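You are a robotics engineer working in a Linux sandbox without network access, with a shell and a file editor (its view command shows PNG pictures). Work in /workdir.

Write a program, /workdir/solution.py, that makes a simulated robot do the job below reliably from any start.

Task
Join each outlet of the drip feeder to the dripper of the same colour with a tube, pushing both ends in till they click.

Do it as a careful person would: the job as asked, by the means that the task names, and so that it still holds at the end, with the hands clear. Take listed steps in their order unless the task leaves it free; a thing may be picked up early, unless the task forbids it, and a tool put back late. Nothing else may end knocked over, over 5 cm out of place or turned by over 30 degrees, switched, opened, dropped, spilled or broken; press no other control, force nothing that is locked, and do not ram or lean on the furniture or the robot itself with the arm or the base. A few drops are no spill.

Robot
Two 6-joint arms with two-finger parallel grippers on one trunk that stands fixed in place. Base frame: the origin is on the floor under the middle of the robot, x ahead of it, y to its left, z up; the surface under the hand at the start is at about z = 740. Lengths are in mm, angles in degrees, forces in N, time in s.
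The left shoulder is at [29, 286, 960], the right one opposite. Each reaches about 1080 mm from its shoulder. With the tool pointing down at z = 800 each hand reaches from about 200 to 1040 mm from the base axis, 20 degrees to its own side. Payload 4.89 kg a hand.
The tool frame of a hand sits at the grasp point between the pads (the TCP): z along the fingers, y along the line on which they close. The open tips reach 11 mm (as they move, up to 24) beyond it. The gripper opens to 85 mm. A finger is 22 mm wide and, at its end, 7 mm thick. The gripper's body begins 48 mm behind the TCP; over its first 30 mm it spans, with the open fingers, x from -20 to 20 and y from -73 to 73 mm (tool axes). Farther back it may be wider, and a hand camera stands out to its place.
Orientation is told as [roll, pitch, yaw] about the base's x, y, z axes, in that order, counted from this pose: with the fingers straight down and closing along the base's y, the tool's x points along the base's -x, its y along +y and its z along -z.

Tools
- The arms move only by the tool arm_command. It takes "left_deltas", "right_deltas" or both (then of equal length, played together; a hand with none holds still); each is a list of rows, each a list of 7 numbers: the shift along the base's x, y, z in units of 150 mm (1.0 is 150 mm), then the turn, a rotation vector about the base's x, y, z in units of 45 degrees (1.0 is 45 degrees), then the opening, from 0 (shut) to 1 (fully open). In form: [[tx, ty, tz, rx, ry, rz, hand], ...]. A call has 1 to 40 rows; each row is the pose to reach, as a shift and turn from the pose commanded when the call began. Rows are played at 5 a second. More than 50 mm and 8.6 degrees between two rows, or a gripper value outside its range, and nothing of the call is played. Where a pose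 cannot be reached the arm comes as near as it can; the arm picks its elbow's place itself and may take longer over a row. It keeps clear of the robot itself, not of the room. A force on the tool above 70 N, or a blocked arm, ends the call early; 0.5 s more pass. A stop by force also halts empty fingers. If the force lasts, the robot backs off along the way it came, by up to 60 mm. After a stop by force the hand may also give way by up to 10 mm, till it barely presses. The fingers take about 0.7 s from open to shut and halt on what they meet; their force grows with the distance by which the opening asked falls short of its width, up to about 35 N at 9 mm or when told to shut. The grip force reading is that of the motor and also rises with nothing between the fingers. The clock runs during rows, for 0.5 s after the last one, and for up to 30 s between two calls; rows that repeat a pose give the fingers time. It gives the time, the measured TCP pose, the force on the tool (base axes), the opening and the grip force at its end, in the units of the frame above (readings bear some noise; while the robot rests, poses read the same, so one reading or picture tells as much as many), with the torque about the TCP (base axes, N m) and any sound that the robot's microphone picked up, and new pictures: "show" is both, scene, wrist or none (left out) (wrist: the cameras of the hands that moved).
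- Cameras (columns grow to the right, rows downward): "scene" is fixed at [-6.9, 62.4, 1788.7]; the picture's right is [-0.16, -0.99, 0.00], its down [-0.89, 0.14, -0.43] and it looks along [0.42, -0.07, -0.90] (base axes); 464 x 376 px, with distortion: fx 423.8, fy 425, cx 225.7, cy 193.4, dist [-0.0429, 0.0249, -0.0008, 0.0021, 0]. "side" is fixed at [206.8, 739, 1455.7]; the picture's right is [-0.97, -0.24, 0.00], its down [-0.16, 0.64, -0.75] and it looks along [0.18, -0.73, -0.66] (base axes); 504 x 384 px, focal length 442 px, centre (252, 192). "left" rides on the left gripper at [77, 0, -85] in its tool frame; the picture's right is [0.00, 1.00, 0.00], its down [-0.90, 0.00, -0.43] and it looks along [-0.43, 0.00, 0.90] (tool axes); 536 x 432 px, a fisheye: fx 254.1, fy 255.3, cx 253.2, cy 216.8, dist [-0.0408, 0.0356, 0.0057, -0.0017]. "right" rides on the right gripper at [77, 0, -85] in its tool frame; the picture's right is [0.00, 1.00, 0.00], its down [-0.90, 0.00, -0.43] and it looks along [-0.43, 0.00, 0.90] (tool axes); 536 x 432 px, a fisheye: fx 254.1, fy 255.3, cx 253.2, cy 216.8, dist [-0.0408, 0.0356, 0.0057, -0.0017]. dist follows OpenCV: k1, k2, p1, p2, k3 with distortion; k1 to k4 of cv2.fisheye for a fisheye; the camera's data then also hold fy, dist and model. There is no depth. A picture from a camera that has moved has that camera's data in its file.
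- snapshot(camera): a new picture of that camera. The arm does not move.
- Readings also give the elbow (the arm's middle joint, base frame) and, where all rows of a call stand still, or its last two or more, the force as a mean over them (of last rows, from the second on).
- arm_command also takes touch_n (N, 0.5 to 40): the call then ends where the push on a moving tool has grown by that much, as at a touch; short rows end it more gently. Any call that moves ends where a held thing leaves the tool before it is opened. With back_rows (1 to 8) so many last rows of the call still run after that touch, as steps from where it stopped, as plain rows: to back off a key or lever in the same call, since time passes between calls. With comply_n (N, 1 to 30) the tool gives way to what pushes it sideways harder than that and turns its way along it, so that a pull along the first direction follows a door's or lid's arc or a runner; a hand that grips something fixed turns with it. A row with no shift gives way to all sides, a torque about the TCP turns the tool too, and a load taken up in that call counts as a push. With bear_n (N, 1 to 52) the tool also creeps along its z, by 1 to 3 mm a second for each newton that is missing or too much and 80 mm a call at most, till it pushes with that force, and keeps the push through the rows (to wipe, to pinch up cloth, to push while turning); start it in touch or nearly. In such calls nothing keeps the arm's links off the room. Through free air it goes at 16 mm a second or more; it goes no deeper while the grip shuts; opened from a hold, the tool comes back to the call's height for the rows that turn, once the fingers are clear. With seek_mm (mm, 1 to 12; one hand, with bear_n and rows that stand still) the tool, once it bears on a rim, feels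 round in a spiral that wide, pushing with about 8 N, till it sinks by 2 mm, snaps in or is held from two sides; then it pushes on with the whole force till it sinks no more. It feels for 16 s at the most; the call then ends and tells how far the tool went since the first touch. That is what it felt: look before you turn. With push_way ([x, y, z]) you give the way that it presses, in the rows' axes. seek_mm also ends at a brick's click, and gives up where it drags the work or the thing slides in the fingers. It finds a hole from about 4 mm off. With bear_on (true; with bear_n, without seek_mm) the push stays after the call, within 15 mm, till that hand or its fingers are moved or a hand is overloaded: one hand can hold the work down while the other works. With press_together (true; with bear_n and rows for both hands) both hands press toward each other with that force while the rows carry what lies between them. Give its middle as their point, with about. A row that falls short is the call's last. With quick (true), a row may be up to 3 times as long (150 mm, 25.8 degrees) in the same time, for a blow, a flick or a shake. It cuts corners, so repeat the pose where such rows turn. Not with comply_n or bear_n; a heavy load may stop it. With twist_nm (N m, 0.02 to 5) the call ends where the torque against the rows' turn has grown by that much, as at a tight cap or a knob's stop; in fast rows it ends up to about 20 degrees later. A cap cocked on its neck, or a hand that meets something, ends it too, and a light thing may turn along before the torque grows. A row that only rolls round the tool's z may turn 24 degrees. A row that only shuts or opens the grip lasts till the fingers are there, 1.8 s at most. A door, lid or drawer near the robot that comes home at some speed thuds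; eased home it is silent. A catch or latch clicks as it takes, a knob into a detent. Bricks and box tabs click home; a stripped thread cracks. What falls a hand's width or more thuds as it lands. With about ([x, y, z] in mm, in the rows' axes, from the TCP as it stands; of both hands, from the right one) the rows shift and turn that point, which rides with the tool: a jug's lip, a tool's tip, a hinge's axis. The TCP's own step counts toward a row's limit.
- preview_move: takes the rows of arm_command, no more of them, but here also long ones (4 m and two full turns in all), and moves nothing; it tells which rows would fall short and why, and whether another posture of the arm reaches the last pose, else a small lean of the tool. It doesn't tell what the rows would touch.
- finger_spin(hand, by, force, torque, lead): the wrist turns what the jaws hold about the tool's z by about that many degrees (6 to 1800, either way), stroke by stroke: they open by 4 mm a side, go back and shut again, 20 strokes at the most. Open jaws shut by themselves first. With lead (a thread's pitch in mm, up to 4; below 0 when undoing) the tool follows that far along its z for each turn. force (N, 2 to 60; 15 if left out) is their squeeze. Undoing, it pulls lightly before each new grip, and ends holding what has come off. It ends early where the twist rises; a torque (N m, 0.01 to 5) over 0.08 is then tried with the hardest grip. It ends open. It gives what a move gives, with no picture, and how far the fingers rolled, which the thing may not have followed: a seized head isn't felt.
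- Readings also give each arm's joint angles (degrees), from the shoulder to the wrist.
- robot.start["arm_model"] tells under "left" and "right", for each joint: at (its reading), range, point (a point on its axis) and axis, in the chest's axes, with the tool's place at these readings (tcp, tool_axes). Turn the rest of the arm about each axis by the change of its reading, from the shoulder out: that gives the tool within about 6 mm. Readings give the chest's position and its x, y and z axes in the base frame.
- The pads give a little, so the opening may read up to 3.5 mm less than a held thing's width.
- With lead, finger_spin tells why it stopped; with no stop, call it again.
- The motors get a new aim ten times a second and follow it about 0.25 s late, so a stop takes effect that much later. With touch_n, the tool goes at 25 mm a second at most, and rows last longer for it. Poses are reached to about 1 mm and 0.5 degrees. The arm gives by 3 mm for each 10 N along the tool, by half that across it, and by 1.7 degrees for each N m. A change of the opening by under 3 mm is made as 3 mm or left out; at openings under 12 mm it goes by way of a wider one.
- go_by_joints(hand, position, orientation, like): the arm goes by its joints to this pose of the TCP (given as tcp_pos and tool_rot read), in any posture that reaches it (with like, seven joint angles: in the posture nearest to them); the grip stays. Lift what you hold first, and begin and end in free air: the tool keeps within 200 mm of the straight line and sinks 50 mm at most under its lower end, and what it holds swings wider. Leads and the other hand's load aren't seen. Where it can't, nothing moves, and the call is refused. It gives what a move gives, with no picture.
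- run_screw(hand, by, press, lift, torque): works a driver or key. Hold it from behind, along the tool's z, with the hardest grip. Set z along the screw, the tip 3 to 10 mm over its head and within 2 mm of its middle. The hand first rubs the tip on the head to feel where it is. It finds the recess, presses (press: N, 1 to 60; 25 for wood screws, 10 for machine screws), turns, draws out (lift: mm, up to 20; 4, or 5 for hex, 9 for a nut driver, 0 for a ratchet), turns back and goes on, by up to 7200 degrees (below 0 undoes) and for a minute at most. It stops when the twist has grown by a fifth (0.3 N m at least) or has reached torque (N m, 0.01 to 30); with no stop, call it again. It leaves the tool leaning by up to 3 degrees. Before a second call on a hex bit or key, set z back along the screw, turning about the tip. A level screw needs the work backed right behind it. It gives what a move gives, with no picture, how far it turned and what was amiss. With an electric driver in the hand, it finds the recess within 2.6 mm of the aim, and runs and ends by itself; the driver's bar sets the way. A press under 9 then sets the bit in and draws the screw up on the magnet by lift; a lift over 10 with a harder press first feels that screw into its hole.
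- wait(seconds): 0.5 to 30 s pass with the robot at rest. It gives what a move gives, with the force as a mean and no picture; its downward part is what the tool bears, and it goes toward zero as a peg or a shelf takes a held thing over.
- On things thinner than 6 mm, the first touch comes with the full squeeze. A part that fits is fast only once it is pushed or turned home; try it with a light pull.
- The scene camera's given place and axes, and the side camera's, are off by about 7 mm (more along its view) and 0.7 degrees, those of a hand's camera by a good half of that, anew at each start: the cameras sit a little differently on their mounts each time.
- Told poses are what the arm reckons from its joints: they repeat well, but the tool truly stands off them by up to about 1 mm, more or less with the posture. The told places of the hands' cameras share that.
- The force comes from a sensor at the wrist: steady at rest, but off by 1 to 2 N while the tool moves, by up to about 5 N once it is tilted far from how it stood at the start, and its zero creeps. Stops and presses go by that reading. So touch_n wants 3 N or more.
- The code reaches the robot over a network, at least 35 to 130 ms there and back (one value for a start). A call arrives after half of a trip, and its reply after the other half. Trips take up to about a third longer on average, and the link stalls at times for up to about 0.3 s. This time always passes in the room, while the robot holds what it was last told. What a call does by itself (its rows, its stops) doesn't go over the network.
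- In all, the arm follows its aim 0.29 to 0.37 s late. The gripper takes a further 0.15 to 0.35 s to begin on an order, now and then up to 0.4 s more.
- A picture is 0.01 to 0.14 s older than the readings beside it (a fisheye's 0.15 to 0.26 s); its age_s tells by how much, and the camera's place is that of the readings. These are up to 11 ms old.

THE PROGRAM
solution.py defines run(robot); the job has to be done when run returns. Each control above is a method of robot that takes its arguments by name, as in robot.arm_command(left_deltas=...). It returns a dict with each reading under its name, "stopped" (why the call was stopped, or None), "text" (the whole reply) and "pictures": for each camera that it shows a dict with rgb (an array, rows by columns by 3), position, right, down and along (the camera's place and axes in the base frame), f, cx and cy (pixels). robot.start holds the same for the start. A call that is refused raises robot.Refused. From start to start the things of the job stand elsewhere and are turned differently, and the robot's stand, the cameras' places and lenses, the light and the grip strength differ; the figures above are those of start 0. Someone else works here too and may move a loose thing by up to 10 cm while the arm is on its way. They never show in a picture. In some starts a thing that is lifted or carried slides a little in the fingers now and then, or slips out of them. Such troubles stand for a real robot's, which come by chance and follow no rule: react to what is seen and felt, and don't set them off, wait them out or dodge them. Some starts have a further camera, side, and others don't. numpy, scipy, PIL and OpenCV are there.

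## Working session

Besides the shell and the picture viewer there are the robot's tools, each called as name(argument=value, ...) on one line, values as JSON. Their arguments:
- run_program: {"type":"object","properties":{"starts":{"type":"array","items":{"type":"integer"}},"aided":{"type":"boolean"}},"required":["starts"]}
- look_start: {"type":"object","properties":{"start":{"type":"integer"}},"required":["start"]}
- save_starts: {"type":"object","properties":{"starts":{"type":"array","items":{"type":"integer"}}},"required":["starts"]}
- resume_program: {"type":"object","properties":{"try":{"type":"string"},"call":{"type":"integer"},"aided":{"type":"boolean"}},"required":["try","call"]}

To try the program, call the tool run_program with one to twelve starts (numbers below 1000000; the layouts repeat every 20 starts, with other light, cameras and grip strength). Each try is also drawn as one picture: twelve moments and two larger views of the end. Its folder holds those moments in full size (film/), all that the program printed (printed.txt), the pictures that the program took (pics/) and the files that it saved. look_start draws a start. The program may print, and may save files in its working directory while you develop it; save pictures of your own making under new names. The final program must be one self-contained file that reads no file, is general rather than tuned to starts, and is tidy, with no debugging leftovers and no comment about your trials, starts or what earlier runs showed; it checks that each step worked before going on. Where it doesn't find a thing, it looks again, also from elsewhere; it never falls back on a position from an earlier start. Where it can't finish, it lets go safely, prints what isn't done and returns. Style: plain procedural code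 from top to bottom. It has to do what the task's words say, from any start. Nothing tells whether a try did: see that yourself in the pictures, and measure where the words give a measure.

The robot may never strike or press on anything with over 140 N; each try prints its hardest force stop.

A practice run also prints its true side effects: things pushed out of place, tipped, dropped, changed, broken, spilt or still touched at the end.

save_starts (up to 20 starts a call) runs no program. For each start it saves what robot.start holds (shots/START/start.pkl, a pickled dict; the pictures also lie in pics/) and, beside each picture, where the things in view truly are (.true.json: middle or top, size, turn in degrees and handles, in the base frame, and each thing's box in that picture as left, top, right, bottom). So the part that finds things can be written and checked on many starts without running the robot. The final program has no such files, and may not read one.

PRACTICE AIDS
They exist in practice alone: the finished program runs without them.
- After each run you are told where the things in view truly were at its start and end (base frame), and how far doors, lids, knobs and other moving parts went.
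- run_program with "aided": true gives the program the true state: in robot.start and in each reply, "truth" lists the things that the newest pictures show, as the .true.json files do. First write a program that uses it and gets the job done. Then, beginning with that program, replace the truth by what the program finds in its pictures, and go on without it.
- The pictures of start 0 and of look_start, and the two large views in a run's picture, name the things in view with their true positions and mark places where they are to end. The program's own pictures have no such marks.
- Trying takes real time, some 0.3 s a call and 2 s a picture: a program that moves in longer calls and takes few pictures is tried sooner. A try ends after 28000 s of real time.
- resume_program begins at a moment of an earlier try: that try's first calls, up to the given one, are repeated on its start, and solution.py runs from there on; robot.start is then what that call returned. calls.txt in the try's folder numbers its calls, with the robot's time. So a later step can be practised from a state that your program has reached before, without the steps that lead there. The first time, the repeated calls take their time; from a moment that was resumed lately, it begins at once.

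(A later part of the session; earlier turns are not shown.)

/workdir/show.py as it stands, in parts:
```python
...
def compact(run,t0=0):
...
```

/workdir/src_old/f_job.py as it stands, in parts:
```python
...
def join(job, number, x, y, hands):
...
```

run_program(starts=[81,84,85,96])

```text
start 81: the program ran to its end; ended at 737 s after 584 calls; force stops 0; side effects: none; picture: runs/030_start81/film.png
truly, at the start (base frame, mm): drip tube middle [413.0, 166.0, 752.0]; tube end middle [400.0, 292.0, 755.0], turned 37.0 degrees; tube end middle [443.0, 289.0, 755.0], turned 28.0 degrees; drip tube middle [394.0, -118.0, 752.0]; tube end middle [381.0, 8.0, 755.0], turned 37.0 degrees; tube end middle [425.0, 5.0, 755.0], turned 28.0 degrees; drip tube middle [375.0, -403.0, 752.0]; tube end middle [362.0, -277.0, 755.0], turned 37.0 degrees; tube end middle [406.0, -280.0, 755.0], turned 28.0 degrees; drip tube middle [501.0, 160.0, 752.0]; tube end middle [487.0, 286.0, 755.0], turned 37.0 degrees; tube end middle [531.0, 283.0, 755.0], turned 28.0 degrees; drip tube middle [482.0, -124.0, 752.0]; tube end middle [469.0, 2.0, 755.0], turned 37.0 degrees; tube end middle [512.0, -1.0, 755.0], turned 28.0 degrees; drip tube middle [463.0, -409.0, 752.0]
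truly, at the end (base frame, mm): drip tube middle [524.0, -286.0, 847.0]; tube end middle [570.0, -462.0, 840.0], turned 170.0 degrees; tube end middle [555.0, -115.0, 791.0], turned 97.0 degrees; drip tube middle [496.0, 61.0, 839.0]; tube end middle [608.0, 107.0, 840.0], turned -119.0 degrees; tube end middle [560.0, -35.0, 791.0], turned 119.0 degrees; drip tube middle [502.0, -242.0, 817.0]; tube end middle [581.0, -302.0, 840.0], turned 149.0 degrees; tube end middle [552.0, -155.0, 791.0], turned 85.0 degrees; drip tube middle [501.0, 114.0, 849.0]; tube end middle [613.0, 186.0, 839.0], turned -143.0 degrees; tube end middle [563.0, 5.0, 791.0], turned 112.0 degrees; drip tube middle [544.0, 105.0, 827.0]; tube end middle [619.0, 266.0, 839.0], turned -124.0 degrees; tube end middle [557.0, -74.0, 791.0], turned 79.0 degrees; drip tube middle [515.0, -297.0, 811.0]
.3] tip 2.2 match 0.91
  722   socket [0.2 0.3 0. ] clarity 0.67 drift 0.8
  722   probe [0. 0.] 0
  724   push 0 0 depth 2.2 load 3.5 [-0.   2.4] False
  725   push 0 0 depth 4.0 load 6.4 [-2.1 -0.7] False
  726   push 0 0 depth 6.6 load 7.6 [ 0.  -0.2] False
  727   push 0 0 depth 7.5 load 11.8 [ 0.4 -0.2] False
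  728   heard snap
  728   push 0 0 depth 11.5 load 8.3 [-0.5  0. ] True
  732 checkpoint call 578
  737 over 0 tubes sure 1.00 []
................................................................................................................................................................................................................................................................................................................................................................................................................................................................................................................................................................................................................................................................................................................................................................................................................................................................................................................................................................................................................................................................................................................................................................................................................................................................................................................................................................................................................................................................................................................................................................................................................................................................................................................................................................................................................................................................................................................................................................................................................................................................................
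  737 filled [0, 1, 2, 3, 4, 5, 6, 7, 8, 9, 10, 11]

start 84: the program ran to its end; ended at 706 s after 582 calls; force stops 0; side effects: none; picture: runs/030_start84/film.png
truly, at the start (base frame, mm): drip tube middle [299.0, 209.0, 752.0]; tube end middle [270.0, 332.0, 755.0], turned 44.0 degrees; tube end middle [314.0, 335.0, 755.0], turned 35.0 degrees; drip tube middle [316.0, -75.0, 752.0]; tube end middle [287.0, 48.0, 755.0], turned 44.0 degrees; tube end middle [331.0, 50.0, 755.0], turned 35.0 degrees; drip tube middle [332.0, -360.0, 752.0]; tube end middle [303.0, -237.0, 755.0], turned 44.0 degrees; tube end middle [347.0, -234.0, 755.0], turned 35.0 degrees; drip tube middle [387.0, 214.0, 752.0]; tube end middle [358.0, 337.0, 755.0], turned 44.0 degrees; tube end middle [402.0, 340.0, 755.0], turned 35.0 degrees; drip tube middle [403.0, -70.0, 752.0]; tube end middle [374.0, 53.0, 755.0], turned 44.0 degrees; tube end middle [418.0, 56.0, 755.0], turned 35.0 degrees; drip tube middle [420.0, -355.0, 752.0]
truly, at the end (base frame, mm): drip tube middle [467.0, -227.0, 833.0]; tube end middle [533.0, -394.0, 839.0], turned 170.0 degrees; tube end middle [475.0, -52.0, 791.0], turned 81.0 degrees; drip tube middle [394.0, 116.0, 839.0]; tube end middle [500.0, 175.0, 839.0], turned -120.0 degrees; tube end middle [470.0, 28.0, 791.0], turned -143.0 degrees; drip tube middle [433.0, -181.0, 829.0]; tube end middle [524.0, -235.0, 839.0], turned 156.0 degrees; tube end middle [477.0, -92.0, 791.0], turned 103.0 degrees; drip tube middle [394.0, 168.0, 850.0]; tube end middle [495.0, 254.0, 839.0], turned -128.0 degrees; tube end middle [467.0, 68.0, 791.0], turned 109.0 degrees; drip tube middle [435.0, 164.0, 828.0]; tube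 end middle [491.0, 334.0, 840.0], turned -127.0 degrees; tube end middle [472.0, -11.0, 791.0], turned 86.0 degrees; drip tube middle [460.0, -238.0, 811.0]
 tip 0.7 match 0.87
  692   socket [ 0.4  0.  -0. ] clarity 0.63 drift 0.2
  692   probe [0. 0.] 0
  694   push 0 0 depth 2.9 load 2.0 [-0.9 -1.2] False
  695   push 0 0 depth 4.3 load 5.6 [-0.4 -0.5] False
  696   push 0 0 depth 6.8 load 7.4 [-0.7  2. ] False
  697   push 0 0 depth 8.4 load 12.9 [-0.  -0.6] False
  698   heard snap
  698   push 0 0 depth 12.4 load 8.4 [ 0.  -0.9] True
  701 checkpoint call 576
  706 over 0 tubes sure 1.00 []
...................................................................................................................................................................................................................................................................................................................................................................................................................................................................................................................................................................................................................................................................................................................................................................................................................................................................................................................................................................................................................................................................................................................................................................................................................................................................................................................................................................................................................................................................................................................................................................................................................................................................................................................................................................................................................................................................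.............................................................................................................................................................................................................
  706 filled [0, 1, 2, 3, 4, 5, 6, 7, 8, 9, 10, 11]

start 85: the program ran to its end; ended at 767 s after 576 calls; force stops 0; side effects: none; picture: runs/030_start85/film.png
truly, at the start (base frame, mm): drip tube middle [385.0, 174.0, 752.0]; tube end middle [355.0, 297.0, 755.0], turned 44.0 degrees; tube end middle [399.0, 300.0, 755.0], turned 36.0 degrees; drip tube middle [404.0, -111.0, 752.0]; tube end middle [374.0, 12.0, 755.0], turned 44.0 degrees; tube end middle [418.0, 15.0, 755.0], turned 36.0 degrees; drip tube middle [423.0, -395.0, 752.0]; tube end middle [393.0, -272.0, 755.0], turned 44.0 degrees; tube end middle [437.0, -269.0, 755.0], turned 36.0 degrees; drip tube middle [473.0, 179.0, 752.0]; tube end middle [443.0, 303.0, 755.0], turned 44.0 degrees; tube end middle [487.0, 305.0, 755.0], turned 36.0 degrees; drip tube middle [492.0, -105.0, 752.0]; tube end middle [462.0, 18.0, 755.0], turned 44.0 degrees; tube end middle [505.0, 21.0, 755.0], turned 36.0 degrees; drip tube middle [510.0, -389.0, 752.0]
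truly, at the end (base frame, mm): drip tube middle [554.0, -261.0, 846.0]; tube end middle [624.0, -428.0, 839.0], turned -177.0 degrees; tube end middle [562.0, -87.0, 791.0], turned 135.0 degrees; drip tube middle [480.0, 81.0, 840.0]; tube end middle [586.0, 140.0, 839.0], turned -120.0 degrees; tube end middle [557.0, -6.0, 791.0], turned 105.0 degrees; drip tube middle [527.0, -218.0, 817.0]; tube end middle [613.0, -268.0, 839.0], turned 155.0 degrees; tube end middle [565.0, -126.0, 791.0], turned 86.0 degrees; drip tube middle [479.0, 133.0, 850.0]; tube end middle [580.0, 220.0, 839.0], turned -130.0 degrees; tube end middle [554.0, 34.0, 791.0], turned 149.0 degrees; drip tube middle [521.0, 130.0, 828.0]; tube end middle [576.0, 300.0, 839.0], turned -125.0 degrees; tube end middle [559.0, -46.0, 791.0], turned 87.0 degrees; drip tube middle [547.0, -271.0, 811.0]
ity 0.60 drift 0.3
  749   probe [0. 0.] 0
  752   push 0 0 depth 2.7 load 2.3 [-1.6  1.4] False
  753   push 0 0 depth 3.6 load 4.4 [-1.1  0.5] False
  754   push 0 0 depth 6.4 load 5.9 [-0.6  0.1] False
  755   push 0 0 depth 7.7 load 10.1 [-0.5  0.2] False
  756   push 0 0 depth 8.5 load 15.0 [ 1.2 -0.3] False
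  757   heard snap
  757   push 0 0 depth 12.5 load 10.2 [-1.   0.1] True
  760 checkpoint call 570
  765 over 0 tubes sure 1.00 []
................................................................................................................................................................................................................................................................................................................................................................................................................................................................................................................................................................................................................................................................................................................................................................................................................................................................................................................................................................................................................................................................................................................................................................................................................................................................................................................................................................................................................................................................................................................................................................................................................................................................................................................................................................................................................................................................................................................................................................................................................................................................................
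  765 filled [0, 1, 2, 3, 4, 5, 6, 7, 8, 9, 10, 11]

start 96: the program ran to its end; ended at 753 s after 608 calls; force stops 0; side effects: none; picture: runs/030_start96/film.png
truly, at the start (base frame, mm): drip tube middle [279.0, 166.0, 752.0]; tube end middle [256.0, 291.0, 755.0], turned 41.0 degrees; tube end middle [300.0, 291.0, 755.0], turned 32.0 degrees; drip tube middle [280.0, -119.0, 752.0]; tube end middle [258.0, 6.0, 755.0], turned 41.0 degrees; tube end middle [302.0, 6.0, 755.0], turned 32.0 degrees; drip tube middle [281.0, -404.0, 752.0]; tube end middle [259.0, -279.0, 755.0], turned 41.0 degrees; tube end middle [303.0, -279.0, 755.0], turned 32.0 degrees; drip tube middle [367.0, 167.0, 752.0]; tube end middle [344.0, 291.0, 755.0], turned 41.0 degrees; tube end middle [388.0, 292.0, 755.0], turned 32.0 degrees; drip tube middle [368.0, -118.0, 752.0]; tube end middle [346.0, 6.0, 755.0], turned 41.0 degrees; tube end middle [390.0, 7.0, 755.0], turned 32.0 degrees; drip tube middle [369.0, -403.0, 752.0]
truly, at the end (base frame, mm): drip tube middle [423.0, -279.0, 836.0]; tube end middle [480.0, -449.0, 839.0], turned 169.0 degrees; tube end middle [440.0, -105.0, 791.0], turned 98.0 degrees; drip tube middle [368.0, 67.0, 840.0]; tube end middle [477.0, 121.0, 839.0], turned -119.0 degrees; tube end middle [440.0, -24.0, 791.0], turned 122.0 degrees; drip tube middle [391.0, -232.0, 826.0]; tube end middle [479.0, -289.0, 839.0], turned 154.0 degrees; tube end middle [441.0, -144.0, 792.0], turned 118.0 degrees; drip tube middle [370.0, 119.0, 850.0]; tube end middle [477.0, 201.0, 840.0], turned -137.0 degrees; tube end middle [439.0, 16.0, 791.0], turned 141.0 degrees; drip tube middle [412.0, 113.0, 827.0]; tube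 end middle [477.0, 280.0, 839.0], turned -123.0 degrees; tube end middle [440.0, -64.0, 791.0], turned 82.0 degrees; drip tube middle [412.0, -289.0, 810.0]
. ] clarity 0.67 drift 0.8
  737   probe [0. 0.] 0
  740   push 0 0 depth 2.9 load 1.9 [-0.1  0.7] False
  740   push 0 0 depth 4.1 load 4.5 [0. 0.] False
  742   push 0 0 depth 6.8 load 4.9 [ 0.8 -0.3] False
  743   push 0 0 depth 8.2 load 10.7 [ 0.7 -0.4] False
  744   push 0 0 depth 11.4 load 8.9 [0.5 0.5] False
  745   heard snap
  745   push 0 0 depth 13.2 load 10.4 [0.2 0.4] True
  748 checkpoint call 602
  753 over 0 tubes sure 1.00 []
...................................................................................................................................................................................................................................................................................................................................................................................................................................................................................................................................................................................................................................................................................................................................................................................................................................................................................................................................................................................................................................................................................................................................................................................................................................................................................................................................................................................................................................................................................................................................................................................................................................................................................................................................................................................................................................................................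.............................................................................................................................................................................................................
  753 filled [0, 1, 2, 3, 4, 5, 6, 7, 8, 9, 10, 11]
```

```bash
cd /workdir; cp -r src src_030; cat > brief.py <<'E'
import sys,re
from show import compact
for run in sys.argv[1:]:
    L=compact(run); out=[]
    txt=open(f'runs/{run}/printed.txt').read()
    f=lambda p:[float(x) for x in re.findall(p,txt)]
    print('==',run,L[-1][-45:],'| min match near %.2f fit %.2f hand %.2f | max tip %.1f | min clarity %.2f | probes %d behind %d | overs %d | maxload %.0f'%(min(f(r'near \[.*match (\S+)')),min(f(r'fit \[.*match (\S+)')),min(f(r'in hand.*match (\S+)')),max(map(abs,f(r'tip (\S+)'))),min(f(r'clarity (\S+)')),txt.count('probe'),txt.count('behind'),txt.count(' over '),max(f(r'load (\S+)'))),set(re.findall(r'heard (.*)',txt)))
    print('   ',' '.join(re.sub(r'\s+',' ',l.strip())[:90] for l in txt.split('\n') if re.search(r'Trouble|short t|overhang|seated|near only|drag left',l)))
    print('    singles',[ [round(float(x)) for x in (m[0],m[1],m[3])] for m in [s.split(',') for s in re.findall(r'sure \S+ \[\[([^\]]*)\]',txt)]])
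E
python3 brief.py 030_start81 030_start84 030_start85 030_start96; python3 - <<'E'
import cv2,numpy as np,glob
ims=[]
for r in ('030_start81','030_start84','030_start85','030_start96'):
    P=sorted(glob.glob(f'/workdir/runs/{r}/pics/*.png'))
    ims.append(np.hstack([cv2.imread(P[-3])[40:300],cv2.imread(P[-2])[40:300]]))
cv2.imwrite('/workdir/v/a.png',np.vstack(ims))
E
```

```text
== 030_start81 737 filled [0 1 2 3 4 5 6 7 8 9 10 11] | min match near 0.84 fit 0.80 hand 0.60 | max tip 3.1 | min clarity 0.20 | probes 12 behind 1 | overs 17 | maxload 25 {'snap'}
    
    singles [[-102, 80, 76], [-198, 169, 89], [-148, -45, 93], [-126, -421, -112], [-162, 60, 77], [-114, -397, -109], [-112, 332, 62], [-143, 217, 76], [-98, -359, -100]]
== 030_start84 706 filled [0 1 2 3 4 5 6 7 8 9 10 11] | min match near 0.84 fit 0.84 hand 0.70 | max tip 1.4 | min clarity 0.23 | probes 12 behind 1 | overs 17 | maxload 26 {'snap'}
    
    singles [[-101, 79, 77], [-198, 166, 88], [-147, -44, 92], [-121, -425, -110], [-164, 58, 78], [-113, -396, -109], [-112, 330, 61], [-128, 168, 65], [-119, -353, -111]]
== 030_start85 765 filled [0 1 2 3 4 5 6 7 8 9 10 11] | min match near 0.85 fit 0.85 hand 0.71 | max tip 1.4 | min clarity 0.18 | probes 12 behind 1 | overs 17 | maxload 19 {'snap'}
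    
    singles [[-102, 80, 77], [-194, 164, 84], [-156, -45, 95], [-124, -422, -112], [-165, 56, 78], [-116, -397, -111], [-111, 332, 61], [-140, 216, 74], [-124, -349, -112]]
== 030_start96 753 filled [0 1 2 3 4 5 6 7 8 9 10 11] | min match near 0.85 fit 0.73 hand 0.73 | max tip 3.4 | min clarity 0.19 | probes 14 behind 3 | overs 17 | maxload 27 {'snap'}
    
    singles [[-92, 104, 61], [-194, 164, 86], [-146, -45, 91], [-138, -417, -119], [-164, 56, 78], [-122, -393, -114], [-110, 330, 61], [-143, 217, 79], [-97, -358, -99]]
```

View /workdir/v/a.png

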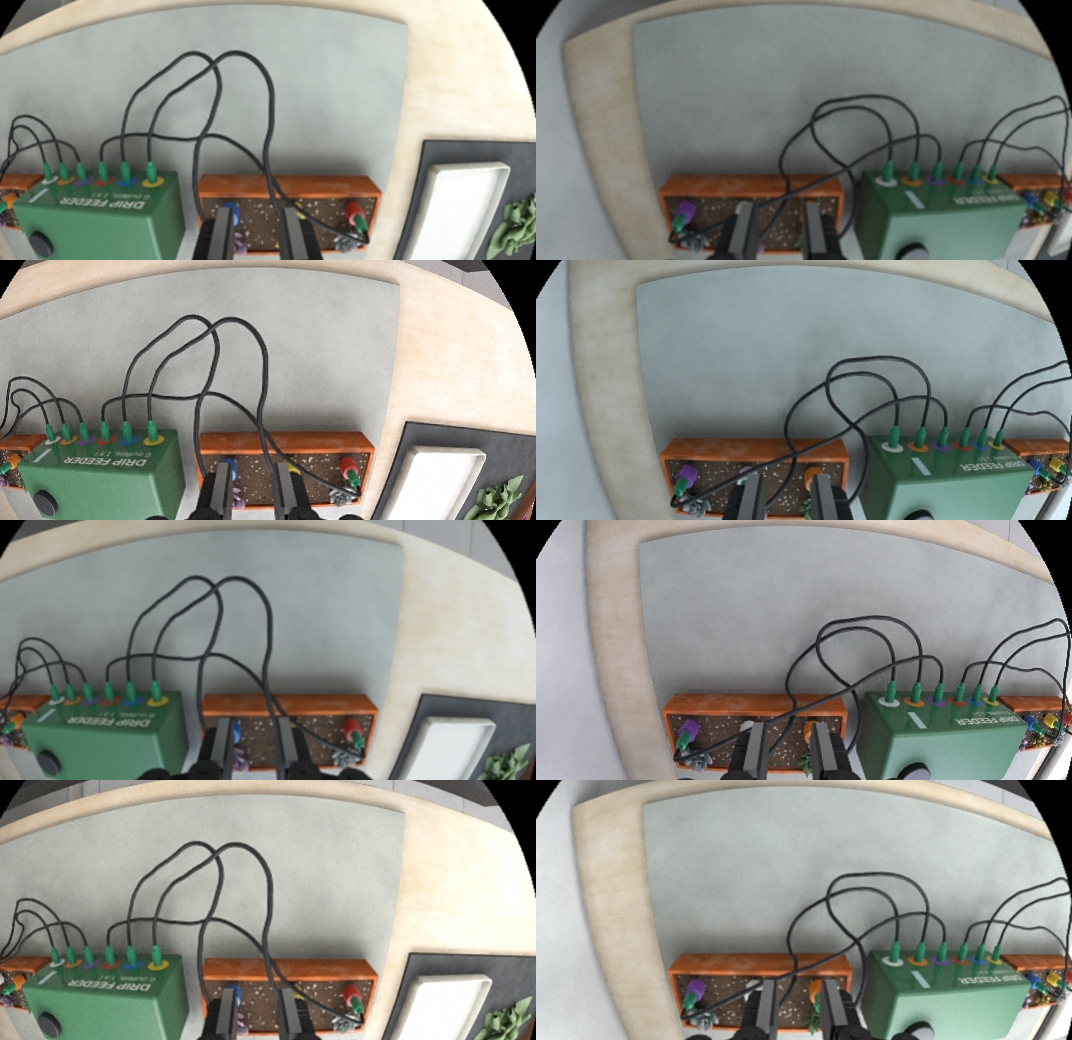

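run_program(starts=[86,87,88,89,91,92,94,95])

```text
start 86: the program ran to its end; ended at 753 s after 608 calls; force stops 0; side effects: none; picture: runs/031_start86/film.png
truly, at the start (base frame, mm): drip tube middle [386.0, 287.0, 752.0]; tube end middle [376.0, 414.0, 755.0], turned 35.0 degrees; tube end middle [420.0, 409.0, 755.0], turned 26.0 degrees; drip tube middle [358.0, 4.0, 752.0]; tube end middle [348.0, 130.0, 755.0], turned 35.0 degrees; tube end middle [392.0, 126.0, 755.0], turned 26.0 degrees; drip tube middle [330.0, -280.0, 752.0]; tube end middle [321.0, -154.0, 755.0], turned 35.0 degrees; tube end middle [364.0, -158.0, 755.0], turned 26.0 degrees; drip tube middle [473.0, 279.0, 752.0]; tube end middle [464.0, 405.0, 755.0], turned 35.0 degrees; tube end middle [508.0, 401.0, 755.0], turned 26.0 degrees; drip tube middle [445.0, -5.0, 752.0]; tube end middle [436.0, 121.0, 755.0], turned 35.0 degrees; tube end middle [480.0, 117.0, 755.0], turned 26.0 degrees; drip tube middle [418.0, -288.0, 752.0]
truly, at the end (base frame, mm): drip tube middle [483.0, -169.0, 833.0]; tube end middle [523.0, -345.0, 840.0], turned 175.0 degrees; tube end middle [519.0, 2.0, 791.0], turned 84.0 degrees; drip tube middle [465.0, 180.0, 838.0]; tube end middle [579.0, 222.0, 839.0], turned -119.0 degrees; tube end middle [526.0, 82.0, 791.0], turned 121.0 degrees; drip tube middle [458.0, -118.0, 833.0]; tube end middle [539.0, -185.0, 840.0], turned 151.0 degrees; tube end middle [514.0, -37.0, 792.0], turned 128.0 degrees; drip tube middle [472.0, 232.0, 848.0]; tube end middle [586.0, 302.0, 839.0], turned -140.0 degrees; tube end middle [529.0, 122.0, 791.0], turned 128.0 degrees; drip tube middle [516.0, 222.0, 827.0]; tube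 end middle [595.0, 381.0, 839.0], turned -125.0 degrees; tube end middle [523.0, 43.0, 791.0], turned 77.0 degrees; drip tube middle [472.0, -179.0, 810.0]
.3] tip 1.0 match 0.88
  738   socket [0.2 0.5 0. ] clarity 0.74 drift 0.3
  738   probe [0. 0.] 0
  741   push 0 0 depth 2.2 load 2.0 [-1.2  0.1] False
  742   push 0 0 depth 3.5 load 4.5 [-1.1  0.1] False
  743   push 0 0 depth 6.4 load 6.2 [-0.5 -0.7] False
  744   push 0 0 depth 7.4 load 10.9 [-0.8 -0.1] False
  745   heard snap
  745   push 0 0 depth 11.6 load 8.2 [-0.5  0. ] True
  748 checkpoint call 602
  752 over 0 tubes sure 1.00 []
....................................................................................................................................................................................................................................................................................................................................................................................................................................................................................................................................................................................................................................................................................................................................................................................................................................................................................................................................................................................................................................................................................................................................................................................................................................................................................................................................................................................................................................................................................................................................................................................................................................................................................................................................................................................................................................................................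............................................................................................................................................................................................................
  752 filled [0, 1, 2, 3, 4, 5, 6, 7, 8, 9, 10, 11]

start 87: the program ran to its end; ended at 688 s after 581 calls; force stops 0; side effects: none; picture: runs/031_start87/film.png
truly, at the start (base frame, mm): drip tube middle [397.0, 214.0, 752.0]; tube end middle [380.0, 339.0, 755.0], turned 39.0 degrees; tube end middle [423.0, 338.0, 755.0], turned 30.0 degrees; drip tube middle [388.0, -71.0, 752.0]; tube end middle [370.0, 54.0, 755.0], turned 39.0 degrees; tube end middle [414.0, 53.0, 755.0], turned 30.0 degrees; drip tube middle [378.0, -356.0, 752.0]; tube end middle [360.0, -230.0, 755.0], turned 39.0 degrees; tube end middle [404.0, -232.0, 755.0], turned 30.0 degrees; drip tube middle [485.0, 211.0, 752.0]; tube end middle [467.0, 336.0, 755.0], turned 39.0 degrees; tube end middle [511.0, 335.0, 755.0], turned 30.0 degrees; drip tube middle [475.0, -74.0, 752.0]; tube end middle [458.0, 52.0, 755.0], turned 39.0 degrees; tube end middle [502.0, 50.0, 755.0], turned 30.0 degrees; drip tube middle [466.0, -359.0, 752.0]
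truly, at the end (base frame, mm): drip tube middle [528.0, -234.0, 850.0]; tube end middle [575.0, -408.0, 840.0], turned 169.0 degrees; tube end middle [548.0, -63.0, 791.0], turned -167.0 degrees; drip tube middle [483.0, 113.0, 837.0]; tube end middle [594.0, 161.0, 839.0], turned -119.0 degrees; tube end middle [551.0, 18.0, 791.0], turned 167.0 degrees; drip tube middle [507.0, -186.0, 818.0]; tube end middle [580.0, -249.0, 839.0], turned 148.0 degrees; tube end middle [547.0, -102.0, 791.0], turned 78.0 degrees; drip tube middle [486.0, 164.0, 847.0]; tube end middle [596.0, 241.0, 839.0], turned -140.0 degrees; tube end middle [552.0, 58.0, 791.0], turned 156.0 degrees; drip tube middle [530.0, 157.0, 825.0]; tube end middle [599.0, 321.0, 839.0], turned -124.0 degrees; tube end middle [549.0, -21.0, 791.0], turned 80.0 degrees; drip tube middle [508.0, -248.0, 810.0]
3.9] tip 2.0 match 0.88
  673   socket [0.5 0.3 0. ] clarity 0.70 drift -0.2
  673   probe [0. 0.] 0
  676   push 0 0 depth 2.5 load 2.5 [ 1.2 -0.9] False
  676   push 0 0 depth 3.8 load 5.3 [ 0.2 -1.3] False
  677   push 0 0 depth 6.1 load 5.9 [-0.2 -0.8] False
  678   push 0 0 depth 7.2 load 11.5 [0.5 1.8] False
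  680   heard snap
  680   push 0 0 depth 11.4 load 8.6 [ 0.3 -1. ] True
  682 checkpoint call 575
  687 over 0 tubes sure 1.00 []
................................................................................................................................................................................................................................................................................................................................................................................................................................................................................................................................................................................................................................................................................................................................................................................................................................................................................................................................................................................................................................................................................................................................................................................................................................................................................................................................................................................................................................................................................................................................................................................................................................................................................................................................................................................................................................................................................................................................................................................................................................................................................
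  687 filled [0, 1, 2, 3, 4, 5, 6, 7, 8, 9, 10, 11]

start 88: the program ran to its end; ended at 711 s after 583 calls; force stops 0; side effects: none; picture: runs/031_start88/film.png
truly, at the start (base frame, mm): drip tube middle [316.0, 251.0, 752.0]; tube end middle [302.0, 377.0, 755.0], turned 37.0 degrees; tube end middle [346.0, 374.0, 755.0], turned 29.0 degrees; drip tube middle [299.0, -34.0, 752.0]; tube end middle [285.0, 92.0, 755.0], turned 37.0 degrees; tube end middle [329.0, 89.0, 755.0], turned 29.0 degrees; drip tube middle [281.0, -318.0, 752.0]; tube end middle [267.0, -192.0, 755.0], turned 37.0 degrees; tube end middle [311.0, -195.0, 755.0], turned 29.0 degrees; drip tube middle [404.0, 245.0, 752.0]; tube end middle [390.0, 371.0, 755.0], turned 37.0 degrees; tube end middle [434.0, 368.0, 755.0], turned 29.0 degrees; drip tube middle [387.0, -39.0, 752.0]; tube end middle [373.0, 87.0, 755.0], turned 37.0 degrees; tube end middle [416.0, 84.0, 755.0], turned 29.0 degrees; drip tube middle [369.0, -324.0, 752.0]
truly, at the end (base frame, mm): drip tube middle [434.0, -201.0, 850.0]; tube end middle [477.0, -376.0, 839.0], turned -179.0 degrees; tube end middle [459.0, -30.0, 791.0], turned -101.0 degrees; drip tube middle [399.0, 147.0, 838.0]; tube end middle [511.0, 192.0, 840.0], turned -119.0 degrees; tube end middle [464.0, 51.0, 791.0], turned 166.0 degrees; drip tube middle [415.0, -154.0, 815.0]; tube end middle [487.0, -216.0, 839.0], turned 148.0 degrees; tube end middle [457.0, -69.0, 791.0], turned 78.0 degrees; drip tube middle [405.0, 198.0, 848.0]; tube end middle [516.0, 272.0, 839.0], turned -131.0 degrees; tube end middle [466.0, 91.0, 791.0], turned 113.0 degrees; drip tube middle [448.0, 190.0, 826.0]; tube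 end middle [521.0, 352.0, 839.0], turned -124.0 degrees; tube end middle [462.0, 11.0, 791.0], turned 82.0 degrees; drip tube middle [411.0, -214.0, 809.0]
.4] tip 1.7 match 0.88
  696   socket [0.4 0.4 0. ] clarity 0.57 drift 1.2
  696   probe [0. 0.] 0
  698   push 0 0 depth 2.4 load 3.3 [-1.8 -0.1] False
  699   push 0 0 depth 3.7 load 6.3 [-1.2 -0.2] False
  700   push 0 0 depth 6.3 load 8.3 [ 0.4 -0.5] False
  701   push 0 0 depth 7.8 load 13.4 [ 0.3 -0.1] False
  702   heard snap
  702   push 0 0 depth 12.0 load 7.4 [-0.4  0.1] True
  705 checkpoint call 577
  710 over 0 tubes sure 1.00 []
....................................................................................................................................................................................................................................................................................................................................................................................................................................................................................................................................................................................................................................................................................................................................................................................................................................................................................................................................................................................................................................................................................................................................................................................................................................................................................................................................................................................................................................................................................................................................................................................................................................................................................................................................................................................................................................................................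............................................................................................................................................................................................................
  710 filled [0, 1, 2, 3, 4, 5, 6, 7, 8, 9, 10, 11]

start 89: the program ran to its end; ended at 751 s after 581 calls; force stops 0; side effects: none; picture: runs/031_start89/film.png
truly, at the start (base frame, mm): drip tube middle [320.0, 210.0, 752.0]; tube end middle [302.0, 335.0, 755.0], turned 39.0 degrees; tube end middle [346.0, 334.0, 755.0], turned 30.0 degrees; drip tube middle [311.0, -75.0, 752.0]; tube end middle [293.0, 50.0, 755.0], turned 39.0 degrees; tube end middle [337.0, 49.0, 755.0], turned 30.0 degrees; drip tube middle [301.0, -360.0, 752.0]; tube end middle [283.0, -235.0, 755.0], turned 39.0 degrees; tube end middle [327.0, -236.0, 755.0], turned 30.0 degrees; drip tube middle [408.0, 207.0, 752.0]; tube end middle [390.0, 332.0, 755.0], turned 39.0 degrees; tube end middle [434.0, 331.0, 755.0], turned 30.0 degrees; drip tube middle [398.0, -78.0, 752.0]; tube end middle [381.0, 47.0, 755.0], turned 39.0 degrees; tube end middle [425.0, 46.0, 755.0], turned 30.0 degrees; drip tube middle [389.0, -363.0, 752.0]
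truly, at the end (base frame, mm): drip tube middle [449.0, -239.0, 852.0]; tube end middle [498.0, -412.0, 839.0], turned 170.0 degrees; tube end middle [471.0, -67.0, 791.0], turned -162.0 degrees; drip tube middle [406.0, 108.0, 839.0]; tube end middle [517.0, 157.0, 839.0], turned -119.0 degrees; tube end middle [473.0, 14.0, 791.0], turned 124.0 degrees; drip tube middle [422.0, -191.0, 820.0]; tube end middle [503.0, -253.0, 840.0], turned 148.0 degrees; tube end middle [470.0, -106.0, 791.0], turned 81.0 degrees; drip tube middle [410.0, 159.0, 849.0]; tube end middle [520.0, 237.0, 839.0], turned -138.0 degrees; tube end middle [475.0, 54.0, 791.0], turned 158.0 degrees; drip tube middle [452.0, 152.0, 827.0]; tube end middle [522.0, 316.0, 839.0], turned -124.0 degrees; tube end middle [472.0, -25.0, 791.0], turned 81.0 degrees; drip tube middle [432.0, -252.0, 810.0]
ity 0.64 drift -0.3
  734   probe [0. 0.] 0
  737   push 0 0 depth 2.7 load 1.1 [-0.8 -0.1] False
  738   push 0 0 depth 3.8 load 3.8 [-0.1  2.2] False
  739   push 0 0 depth 7.2 load 5.0 [-0.8 -0.1] False
  740   push 0 0 depth 9.0 load 11.7 [-0.3 -0.6] False
  741   push 0 0 depth 9.8 load 15.7 [-0.5 -1.1] False
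  742   heard snap
  742   push 0 0 depth 13.6 load 8.4 [-0.4  1.4] True
  746 checkpoint call 575
  751 over 0 tubes sure 1.00 []
................................................................................................................................................................................................................................................................................................................................................................................................................................................................................................................................................................................................................................................................................................................................................................................................................................................................................................................................................................................................................................................................................................................................................................................................................................................................................................................................................................................................................................................................................................................................................................................................................................................................................................................................................................................................................................................................................................................................................................................................................................................................................
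  751 filled [0, 1, 2, 3, 4, 5, 6, 7, 8, 9, 10, 11]

start 91: the program ran to its end; ended at 711 s after 580 calls; force stops 0; side effects: none; picture: runs/031_start91/film.png
truly, at the start (base frame, mm): drip tube middle [380.0, 207.0, 752.0]; tube end middle [366.0, 333.0, 755.0], turned 37.0 degrees; tube end middle [410.0, 331.0, 755.0], turned 29.0 degrees; drip tube middle [363.0, -77.0, 752.0]; tube end middle [348.0, 49.0, 755.0], turned 37.0 degrees; tube end middle [392.0, 46.0, 755.0], turned 29.0 degrees; drip tube middle [345.0, -362.0, 752.0]; tube end middle [331.0, -236.0, 755.0], turned 37.0 degrees; tube end middle [375.0, -238.0, 755.0], turned 29.0 degrees; drip tube middle [468.0, 202.0, 752.0]; tube end middle [454.0, 328.0, 755.0], turned 37.0 degrees; tube end middle [497.0, 325.0, 755.0], turned 29.0 degrees; drip tube middle [450.0, -82.0, 752.0]; tube end middle [436.0, 43.0, 755.0], turned 37.0 degrees; tube end middle [480.0, 41.0, 755.0], turned 29.0 degrees; drip tube middle [433.0, -367.0, 752.0]
truly, at the end (base frame, mm): drip tube middle [499.0, -243.0, 850.0]; tube end middle [541.0, -419.0, 839.0], turned 164.0 degrees; tube end middle [523.0, -73.0, 791.0], turned 151.0 degrees; drip tube middle [463.0, 103.0, 839.0]; tube end middle [575.0, 149.0, 840.0], turned -114.0 degrees; tube end middle [527.0, 7.0, 791.0], turned 101.0 degrees; drip tube middle [479.0, -196.0, 817.0]; tube end middle [551.0, -260.0, 839.0], turned 149.0 degrees; tube end middle [521.0, -113.0, 791.0], turned 73.0 degrees; drip tube middle [468.0, 155.0, 849.0]; tube end middle [580.0, 229.0, 839.0], turned -138.0 degrees; tube end middle [530.0, 47.0, 791.0], turned 151.0 degrees; drip tube middle [510.0, 146.0, 828.0]; tube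 end middle [585.0, 308.0, 840.0], turned -124.0 degrees; tube end middle [525.0, -32.0, 791.0], turned 80.0 degrees; drip tube middle [479.0, -257.0, 810.0]
  3.2] tip 0.8 match 0.88
  697   socket [ 0.4  1.  -0. ] clarity 0.66 drift 1.3
  697   probe [0. 0.] 0
  700   push 0 0 depth 2.1 load 2.4 [-1.3  0.9] False
  700   push 0 0 depth 3.7 load 5.1 [0.2 0.8] False
  702   push 0 0 depth 6.1 load 6.3 [0.4 0.8] False
  703   push 0 0 depth 7.5 load 12.6 [-0.5  0.3] False
  704   heard snap
  704   push 0 0 depth 12.0 load 9.2 [-1.  1.] True
  706 checkpoint call 574
  711 over 0 tubes sure 1.00 []
...................................................................................................................................................................................................................................................................................................................................................................................................................................................................................................................................................................................................................................................................................................................................................................................................................................................................................................................................................................................................................................................................................................................................................................................................................................................................................................................................................................................................................................................................................................................................................................................................................................................................................................................................................................................................................................................................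.............................................................................................................................................................................................................
  711 filled [0, 1, 2, 3, 4, 5, 6, 7, 8, 9, 10, 11]

start 92: the program ran to its end; ended at 762 s after 588 calls; force stops 0; side effects: none; picture: runs/031_start92/film.png
truly, at the start (base frame, mm): drip tube middle [332.0, 198.0, 752.0]; tube end middle [313.0, 324.0, 755.0], turned 39.0 degrees; tube end middle [357.0, 323.0, 755.0], turned 31.0 degrees; drip tube middle [324.0, -86.0, 752.0]; tube end middle [306.0, 39.0, 755.0], turned 39.0 degrees; tube end middle [349.0, 38.0, 755.0], turned 31.0 degrees; drip tube middle [316.0, -371.0, 752.0]; tube end middle [298.0, -246.0, 755.0], turned 39.0 degrees; tube end middle [342.0, -247.0, 755.0], turned 31.0 degrees; drip tube middle [420.0, 196.0, 752.0]; tube end middle [401.0, 321.0, 755.0], turned 39.0 degrees; tube end middle [445.0, 320.0, 755.0], turned 31.0 degrees; drip tube middle [412.0, -89.0, 752.0]; tube end middle [393.0, 37.0, 755.0], turned 39.0 degrees; tube end middle [437.0, 35.0, 755.0], turned 31.0 degrees; drip tube middle [404.0, -374.0, 752.0]
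truly, at the end (base frame, mm): drip tube middle [466.0, -248.0, 850.0]; tube end middle [514.0, -422.0, 839.0], turned 175.0 degrees; tube end middle [484.0, -77.0, 791.0], turned 138.0 degrees; drip tube middle [418.0, 97.0, 840.0]; tube end middle [529.0, 147.0, 839.0], turned -120.0 degrees; tube end middle [487.0, 4.0, 791.0], turned 116.0 degrees; drip tube middle [446.0, -204.0, 813.0]; tube end middle [518.0, -263.0, 839.0], turned 146.0 degrees; tube end middle [483.0, -117.0, 791.0], turned 85.0 degrees; drip tube middle [421.0, 149.0, 850.0]; tube end middle [531.0, 226.0, 839.0], turned -139.0 degrees; tube end middle [488.0, 44.0, 791.0], turned 162.0 degrees; drip tube middle [463.0, 142.0, 828.0]; tube end middle [533.0, 306.0, 839.0], turned -127.0 degrees; tube end middle [485.0, -36.0, 791.0], turned 81.0 degrees; drip tube middle [441.0, -264.0, 809.0]
clarity 0.59 drift 0.8
  744   probe [0. 0.] 0
  747   push 0 0 depth 2.7 load 0.3 [-0.3  0.8] False
  748   push 0 0 depth 3.9 load 2.5 [-0.3  0.6] False
  750   push 0 0 depth 7.0 load 3.0 [-0.5  0.2] False
  751   push 0 0 depth 8.4 load 8.6 [0.5 0.3] False
  752   push 0 0 depth 9.6 load 14.0 [ 0.3 -0.7] False
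  753   heard snap
  753   push 0 0 depth 13.3 load 8.5 [-0.1  0.1] True
  756 checkpoint call 582
  762 over 0 tubes sure 1.00 []
................................................................................................................................................................................................................................................................................................................................................................................................................................................................................................................................................................................................................................................................................................................................................................................................................................................................................................................................................................................................................................................................................................................................................................................................................................................................................................................................................................................................................................................................................................................................................................................................................................................................................................................................................................................................................................................................................................................................................................................................................................................................................
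  762 filled [0, 1, 2, 3, 4, 5, 6, 7, 8, 9, 10, 11]

start 94: the program ran to its end; ended at 711 s after 585 calls; force stops 0; side effects: none; picture: runs/031_start94/film.png
truly, at the start (base frame, mm): drip tube middle [303.0, 178.0, 752.0]; tube end middle [279.0, 303.0, 755.0], turned 42.0 degrees; tube end middle [323.0, 303.0, 755.0], turned 33.0 degrees; drip tube middle [308.0, -107.0, 752.0]; tube end middle [284.0, 18.0, 755.0], turned 42.0 degrees; tube end middle [328.0, 18.0, 755.0], turned 33.0 degrees; drip tube middle [314.0, -392.0, 752.0]; tube end middle [289.0, -267.0, 755.0], turned 42.0 degrees; tube end middle [333.0, -266.0, 755.0], turned 33.0 degrees; drip tube middle [391.0, 180.0, 752.0]; tube end middle [367.0, 304.0, 755.0], turned 42.0 degrees; tube end middle [411.0, 305.0, 755.0], turned 33.0 degrees; drip tube middle [396.0, -105.0, 752.0]; tube end middle [372.0, 19.0, 755.0], turned 42.0 degrees; tube end middle [416.0, 20.0, 755.0], turned 33.0 degrees; drip tube middle [401.0, -390.0, 752.0]
truly, at the end (base frame, mm): drip tube middle [451.0, -265.0, 844.0]; tube end middle [513.0, -434.0, 839.0], turned -175.0 degrees; tube end middle [468.0, -91.0, 791.0], turned -157.0 degrees; drip tube middle [394.0, 81.0, 840.0]; tube end middle [502.0, 136.0, 839.0], turned -118.0 degrees; tube end middle [467.0, -10.0, 791.0], turned 117.0 degrees; drip tube middle [427.0, -221.0, 815.0]; tube end middle [510.0, -274.0, 839.0], turned 155.0 degrees; tube end middle [469.0, -130.0, 791.0], turned 89.0 degrees; drip tube middle [395.0, 133.0, 849.0]; tube end middle [500.0, 216.0, 839.0], turned -131.0 degrees; tube end middle [466.0, 30.0, 791.0], turned 107.0 degrees; drip tube middle [438.0, 128.0, 828.0];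 tube end middle [499.0, 295.0, 839.0], turned -124.0 degrees; tube end middle [467.0, -49.0, 791.0], turned 84.0 degrees; drip tube middle [447.0, -274.0, 811.0]
] clarity 0.54 drift 0.5
  695   probe [0. 0.] 0
  698   push 0 0 depth 2.7 load 0.3 [-0.3  2.7] False
  699   push 0 0 depth 4.0 load 2.3 [0.2 1.4] False
  700   push 0 0 depth 6.9 load 4.2 [0.5 0.8] False
  701   push 0 0 depth 8.3 load 9.9 [-0.2  0.4] False
  702   push 0 0 depth 9.6 load 14.5 [-0.1  0.5] False
  703   heard snap
  703   push 0 0 depth 13.2 load 7.3 [-0.2  0.3] True
  706 checkpoint call 579
  711 over 0 tubes sure 1.00 []
..............................................................................................................................................................................................................................................................................................................................................................................................................................................................................................................................................................................................................................................................................................................................................................................................................................................................................................................................................................................................................................................................................................................................................................................................................................................................................................................................................................................................................................................................................................................................................................................................................................................................................................................................................................................................................................................................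..................................................................................................................................................................................................................
  711 filled [0, 1, 2, 3, 4, 5, 6, 7, 8, 9, 10, 11]

start 95: the program ran to its end; ended at 704 s after 584 calls; force stops 0; side effects: none; picture: runs/031_start95/film.png
truly, at the start (base frame, mm): drip tube middle [371.0, 165.0, 752.0]; tube end middle [350.0, 290.0, 755.0], turned 40.0 degrees; tube end middle [394.0, 290.0, 755.0], turned 32.0 degrees; drip tube middle [368.0, -120.0, 752.0]; tube end middle [348.0, 5.0, 755.0], turned 40.0 degrees; tube end middle [392.0, 5.0, 755.0], turned 32.0 degrees; drip tube middle [366.0, -405.0, 752.0]; tube end middle [345.0, -280.0, 755.0], turned 40.0 degrees; tube end middle [389.0, -280.0, 755.0], turned 32.0 degrees; drip tube middle [459.0, 164.0, 752.0]; tube end middle [438.0, 289.0, 755.0], turned 40.0 degrees; tube end middle [482.0, 289.0, 755.0], turned 32.0 degrees; drip tube middle [456.0, -121.0, 752.0]; tube end middle [436.0, 4.0, 755.0], turned 40.0 degrees; tube end middle [480.0, 4.0, 755.0], turned 32.0 degrees; drip tube middle [454.0, -406.0, 752.0]
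truly, at the end (base frame, mm): drip tube middle [507.0, -281.0, 848.0]; tube end middle [564.0, -453.0, 840.0], turned 173.0 degrees; tube end middle [528.0, -108.0, 791.0], turned 125.0 degrees; drip tube middle [459.0, 65.0, 840.0]; tube end middle [569.0, 117.0, 840.0], turned -118.0 degrees; tube end middle [529.0, -27.0, 791.0], turned 111.0 degrees; drip tube middle [482.0, -236.0, 817.0]; tube end middle [565.0, -293.0, 839.0], turned 157.0 degrees; tube end middle [528.0, -147.0, 791.0], turned 87.0 degrees; drip tube middle [462.0, 117.0, 850.0]; tube end middle [569.0, 197.0, 839.0], turned -137.0 degrees; tube end middle [530.0, 13.0, 791.0], turned 151.0 degrees; drip tube middle [505.0, 111.0, 828.0]; tube end middle [570.0, 277.0, 839.0], turned -123.0 degrees; tube end middle [529.0, -67.0, 791.0], turned 83.0 degrees; drip tube middle [498.0, -292.0, 811.0]
 3.9] tip 2.8 match 0.87
  689   socket [0.1 0.5 0. ] clarity 0.60 drift 0.3
  689   probe [0. 0.] 0
  692   push 0 0 depth 2.2 load 2.4 [0.4 0.3] False
  693   push 0 0 depth 3.4 load 4.8 [-0.   0.9] False
  694   push 0 0 depth 6.5 load 6.4 [-0.9  0.2] False
  695   push 0 0 depth 7.6 load 11.9 [-0.6 -0.3] False
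  696   heard snap
  696   push 0 0 depth 11.4 load 8.3 [-0.6  0.4] True
  699 checkpoint call 578
  704 over 0 tubes sure 1.00 []
................................................................................................................................................................................................................................................................................................................................................................................................................................................................................................................................................................................................................................................................................................................................................................................................................................................................................................................................................................................................................................................................................................................................................................................................................................................................................................................................................................................................................................................................................................................................................................................................................................................................................................................................................................................................................................................................................................................................................................................................................................................................................
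  704 filled [0, 1, 2, 3, 4, 5, 6, 7, 8, 9, 10, 11]
```

```bash
cd /workdir; python3 brief.py $(ls runs | grep ^031) | grep -v '^ *$'; grep -c "heard snap" runs/031*/printed.txt | tr '\n' ' '; grep -h -o "\[4 5 3 1 0 2\]" runs/03[01]*/printed.txt | wc -l; python3 - <<'E'
import cv2,numpy as np,glob
ims=[]
for r in sorted(glob.glob('/workdir/runs/031*')):
    P=sorted(glob.glob(f'{r}/pics/*.png'))
    ims.append(np.hstack([cv2.imread(P[-3])[80:270,60:400],cv2.imread(P[-2])[80:270,100:440]]))
cv2.imwrite('/workdir/v/a.png',np.vstack([np.hstack(ims[i:i+2]) for i in range(0,8,2)]))
E
```

```text
== 031_start86 752 filled [0 1 2 3 4 5 6 7 8 9 10 11] | min match near 0.84 fit 0.84 hand 0.76 | max tip 2.4 | min clarity 0.21 | probes 16 behind 3 | overs 17 | maxload 26 {'snap'}
    singles [[-102, 80, 75], [-194, 164, 85], [-156, -43, 96], [-120, -425, -110], [-166, 56, 78], [-110, -397, -108], [-110, 337, 61], [-143, 216, 77], [-112, -354, -108]]
== 031_start87 687 filled [0 1 2 3 4 5 6 7 8 9 10 11] | min match near 0.84 fit 0.83 hand 0.73 | max tip 2.5 | min clarity 0.25 | probes 12 behind 1 | overs 17 | maxload 22 {'snap'}
    singles [[-102, 78, 77], [-201, 170, 89], [-152, -44, 94], [-122, -424, -112], [-164, 56, 76], [-113, -398, -109], [-110, 330, 61], [-126, 168, 62], [-102, -360, -98]]
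== 031_start88 710 filled [0 1 2 3 4 5 6 7 8 9 10 11] | min match near 0.84 fit 0.84 hand 0.68 | max tip 1.7 | min clarity 0.20 | probes 12 behind 2 | overs 17 | maxload 22 {'snap'}
    638 drag left [-134.5 155. 26. ] [ -89. -343. 28.] yaw -122 to 77 tilt -15
    singles [[-102, 80, 78], [-199, 168, 89], [-149, -45, 94], [-121, -425, -110], [-163, 56, 77], [-113, -397, -110], [-111, 331, 59], [-126, 170, 62], [-96, -362, -100]]
== 031_start89 751 filled [0 1 2 3 4 5 6 7 8 9 10 11] | min match near 0.81 fit 0.81 hand 0.66 | max tip 2.1 | min clarity 0.19 | probes 12 behind 1 | overs 17 | maxload 27 {'snap'}
    singles [[-101, 78, 77], [-197, 166, 89], [-147, -45, 92], [-126, -421, -113], [-165, 57, 77], [-114, -399, -109], [-110, 330, 60], [-145, 217, 77], [-96, -360, -97]]
== 031_start91 711 filled [0 1 2 3 4 5 6 7 8 9 10 11] | min match near 0.81 fit 0.80 hand 0.73 | max tip 2.1 | min clarity 0.23 | probes 12 behind 1 | overs 18 | maxload 25 {'snap'}
    singles [[-101, 80, 77], [-198, 167, 86], [-149, -45, 94], [-123, -422, -112], [-166, 55, 78], [-114, -398, -109], [-112, 334, 62], [-144, 215, 74], [-145, 214, 73], [-99, -360, -97]]
== 031_start92 762 filled [0 1 2 3 4 5 6 7 8 9 10 11] | min match near 0.84 fit 0.84 hand 0.72 | max tip 3.6 | min clarity 0.24 | probes 12 behind 2 | overs 17 | maxload 18 {'snap'}
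    singles [[-101, 80, 78], [-200, 170, 89], [-148, -44, 92], [-120, -425, -110], [-164, 58, 78], [-120, -394, -112], [-111, 332, 61], [-143, 216, 75], [-100, -360, -97]]
== 031_start94 711 filled [0 1 2 3 4 5 6 7 8 9 10 11] | min match near 0.83 fit 0.84 hand 0.77 | max tip 2.5 | min clarity 0.18 | probes 12 behind 2 | overs 17 | maxload 28 {'snap'}
    singles [[-101, 78, 77], [-198, 166, 88], [-148, -45, 92], [-120, -426, -109], [-163, 61, 77], [-122, -393, -114], [-110, 330, 61], [-140, 216, 75], [-118, -352, -111]]
== 031_start95 704 filled [0 1 2 3 4 5 6 7 8 9 10 11] | min match near 0.85 fit 0.75 hand 0.75 | max tip 2.8 | min clarity 0.25 | probes 12 behind 1 | overs 17 | maxload 26 {'snap'}
    singles [[-101, 80, 78], [-198, 169, 89], [-147, -45, 92], [-120, -426, -110], [-163, 61, 77], [-114, -398, -109], [-112, 333, 62], [-144, 217, 78], [-101, -358, -100]]
runs/031_start86/printed.txt:12 runs/031_start87/printed.txt:12 runs/031_start88/printed.txt:12 runs/031_start89/printed.txt:12 runs/031_start91/printed.txt:12 runs/031_start92/printed.txt:12 runs/031_start94/printed.txt:12 runs/031_start95/printed.txt:12 12
```

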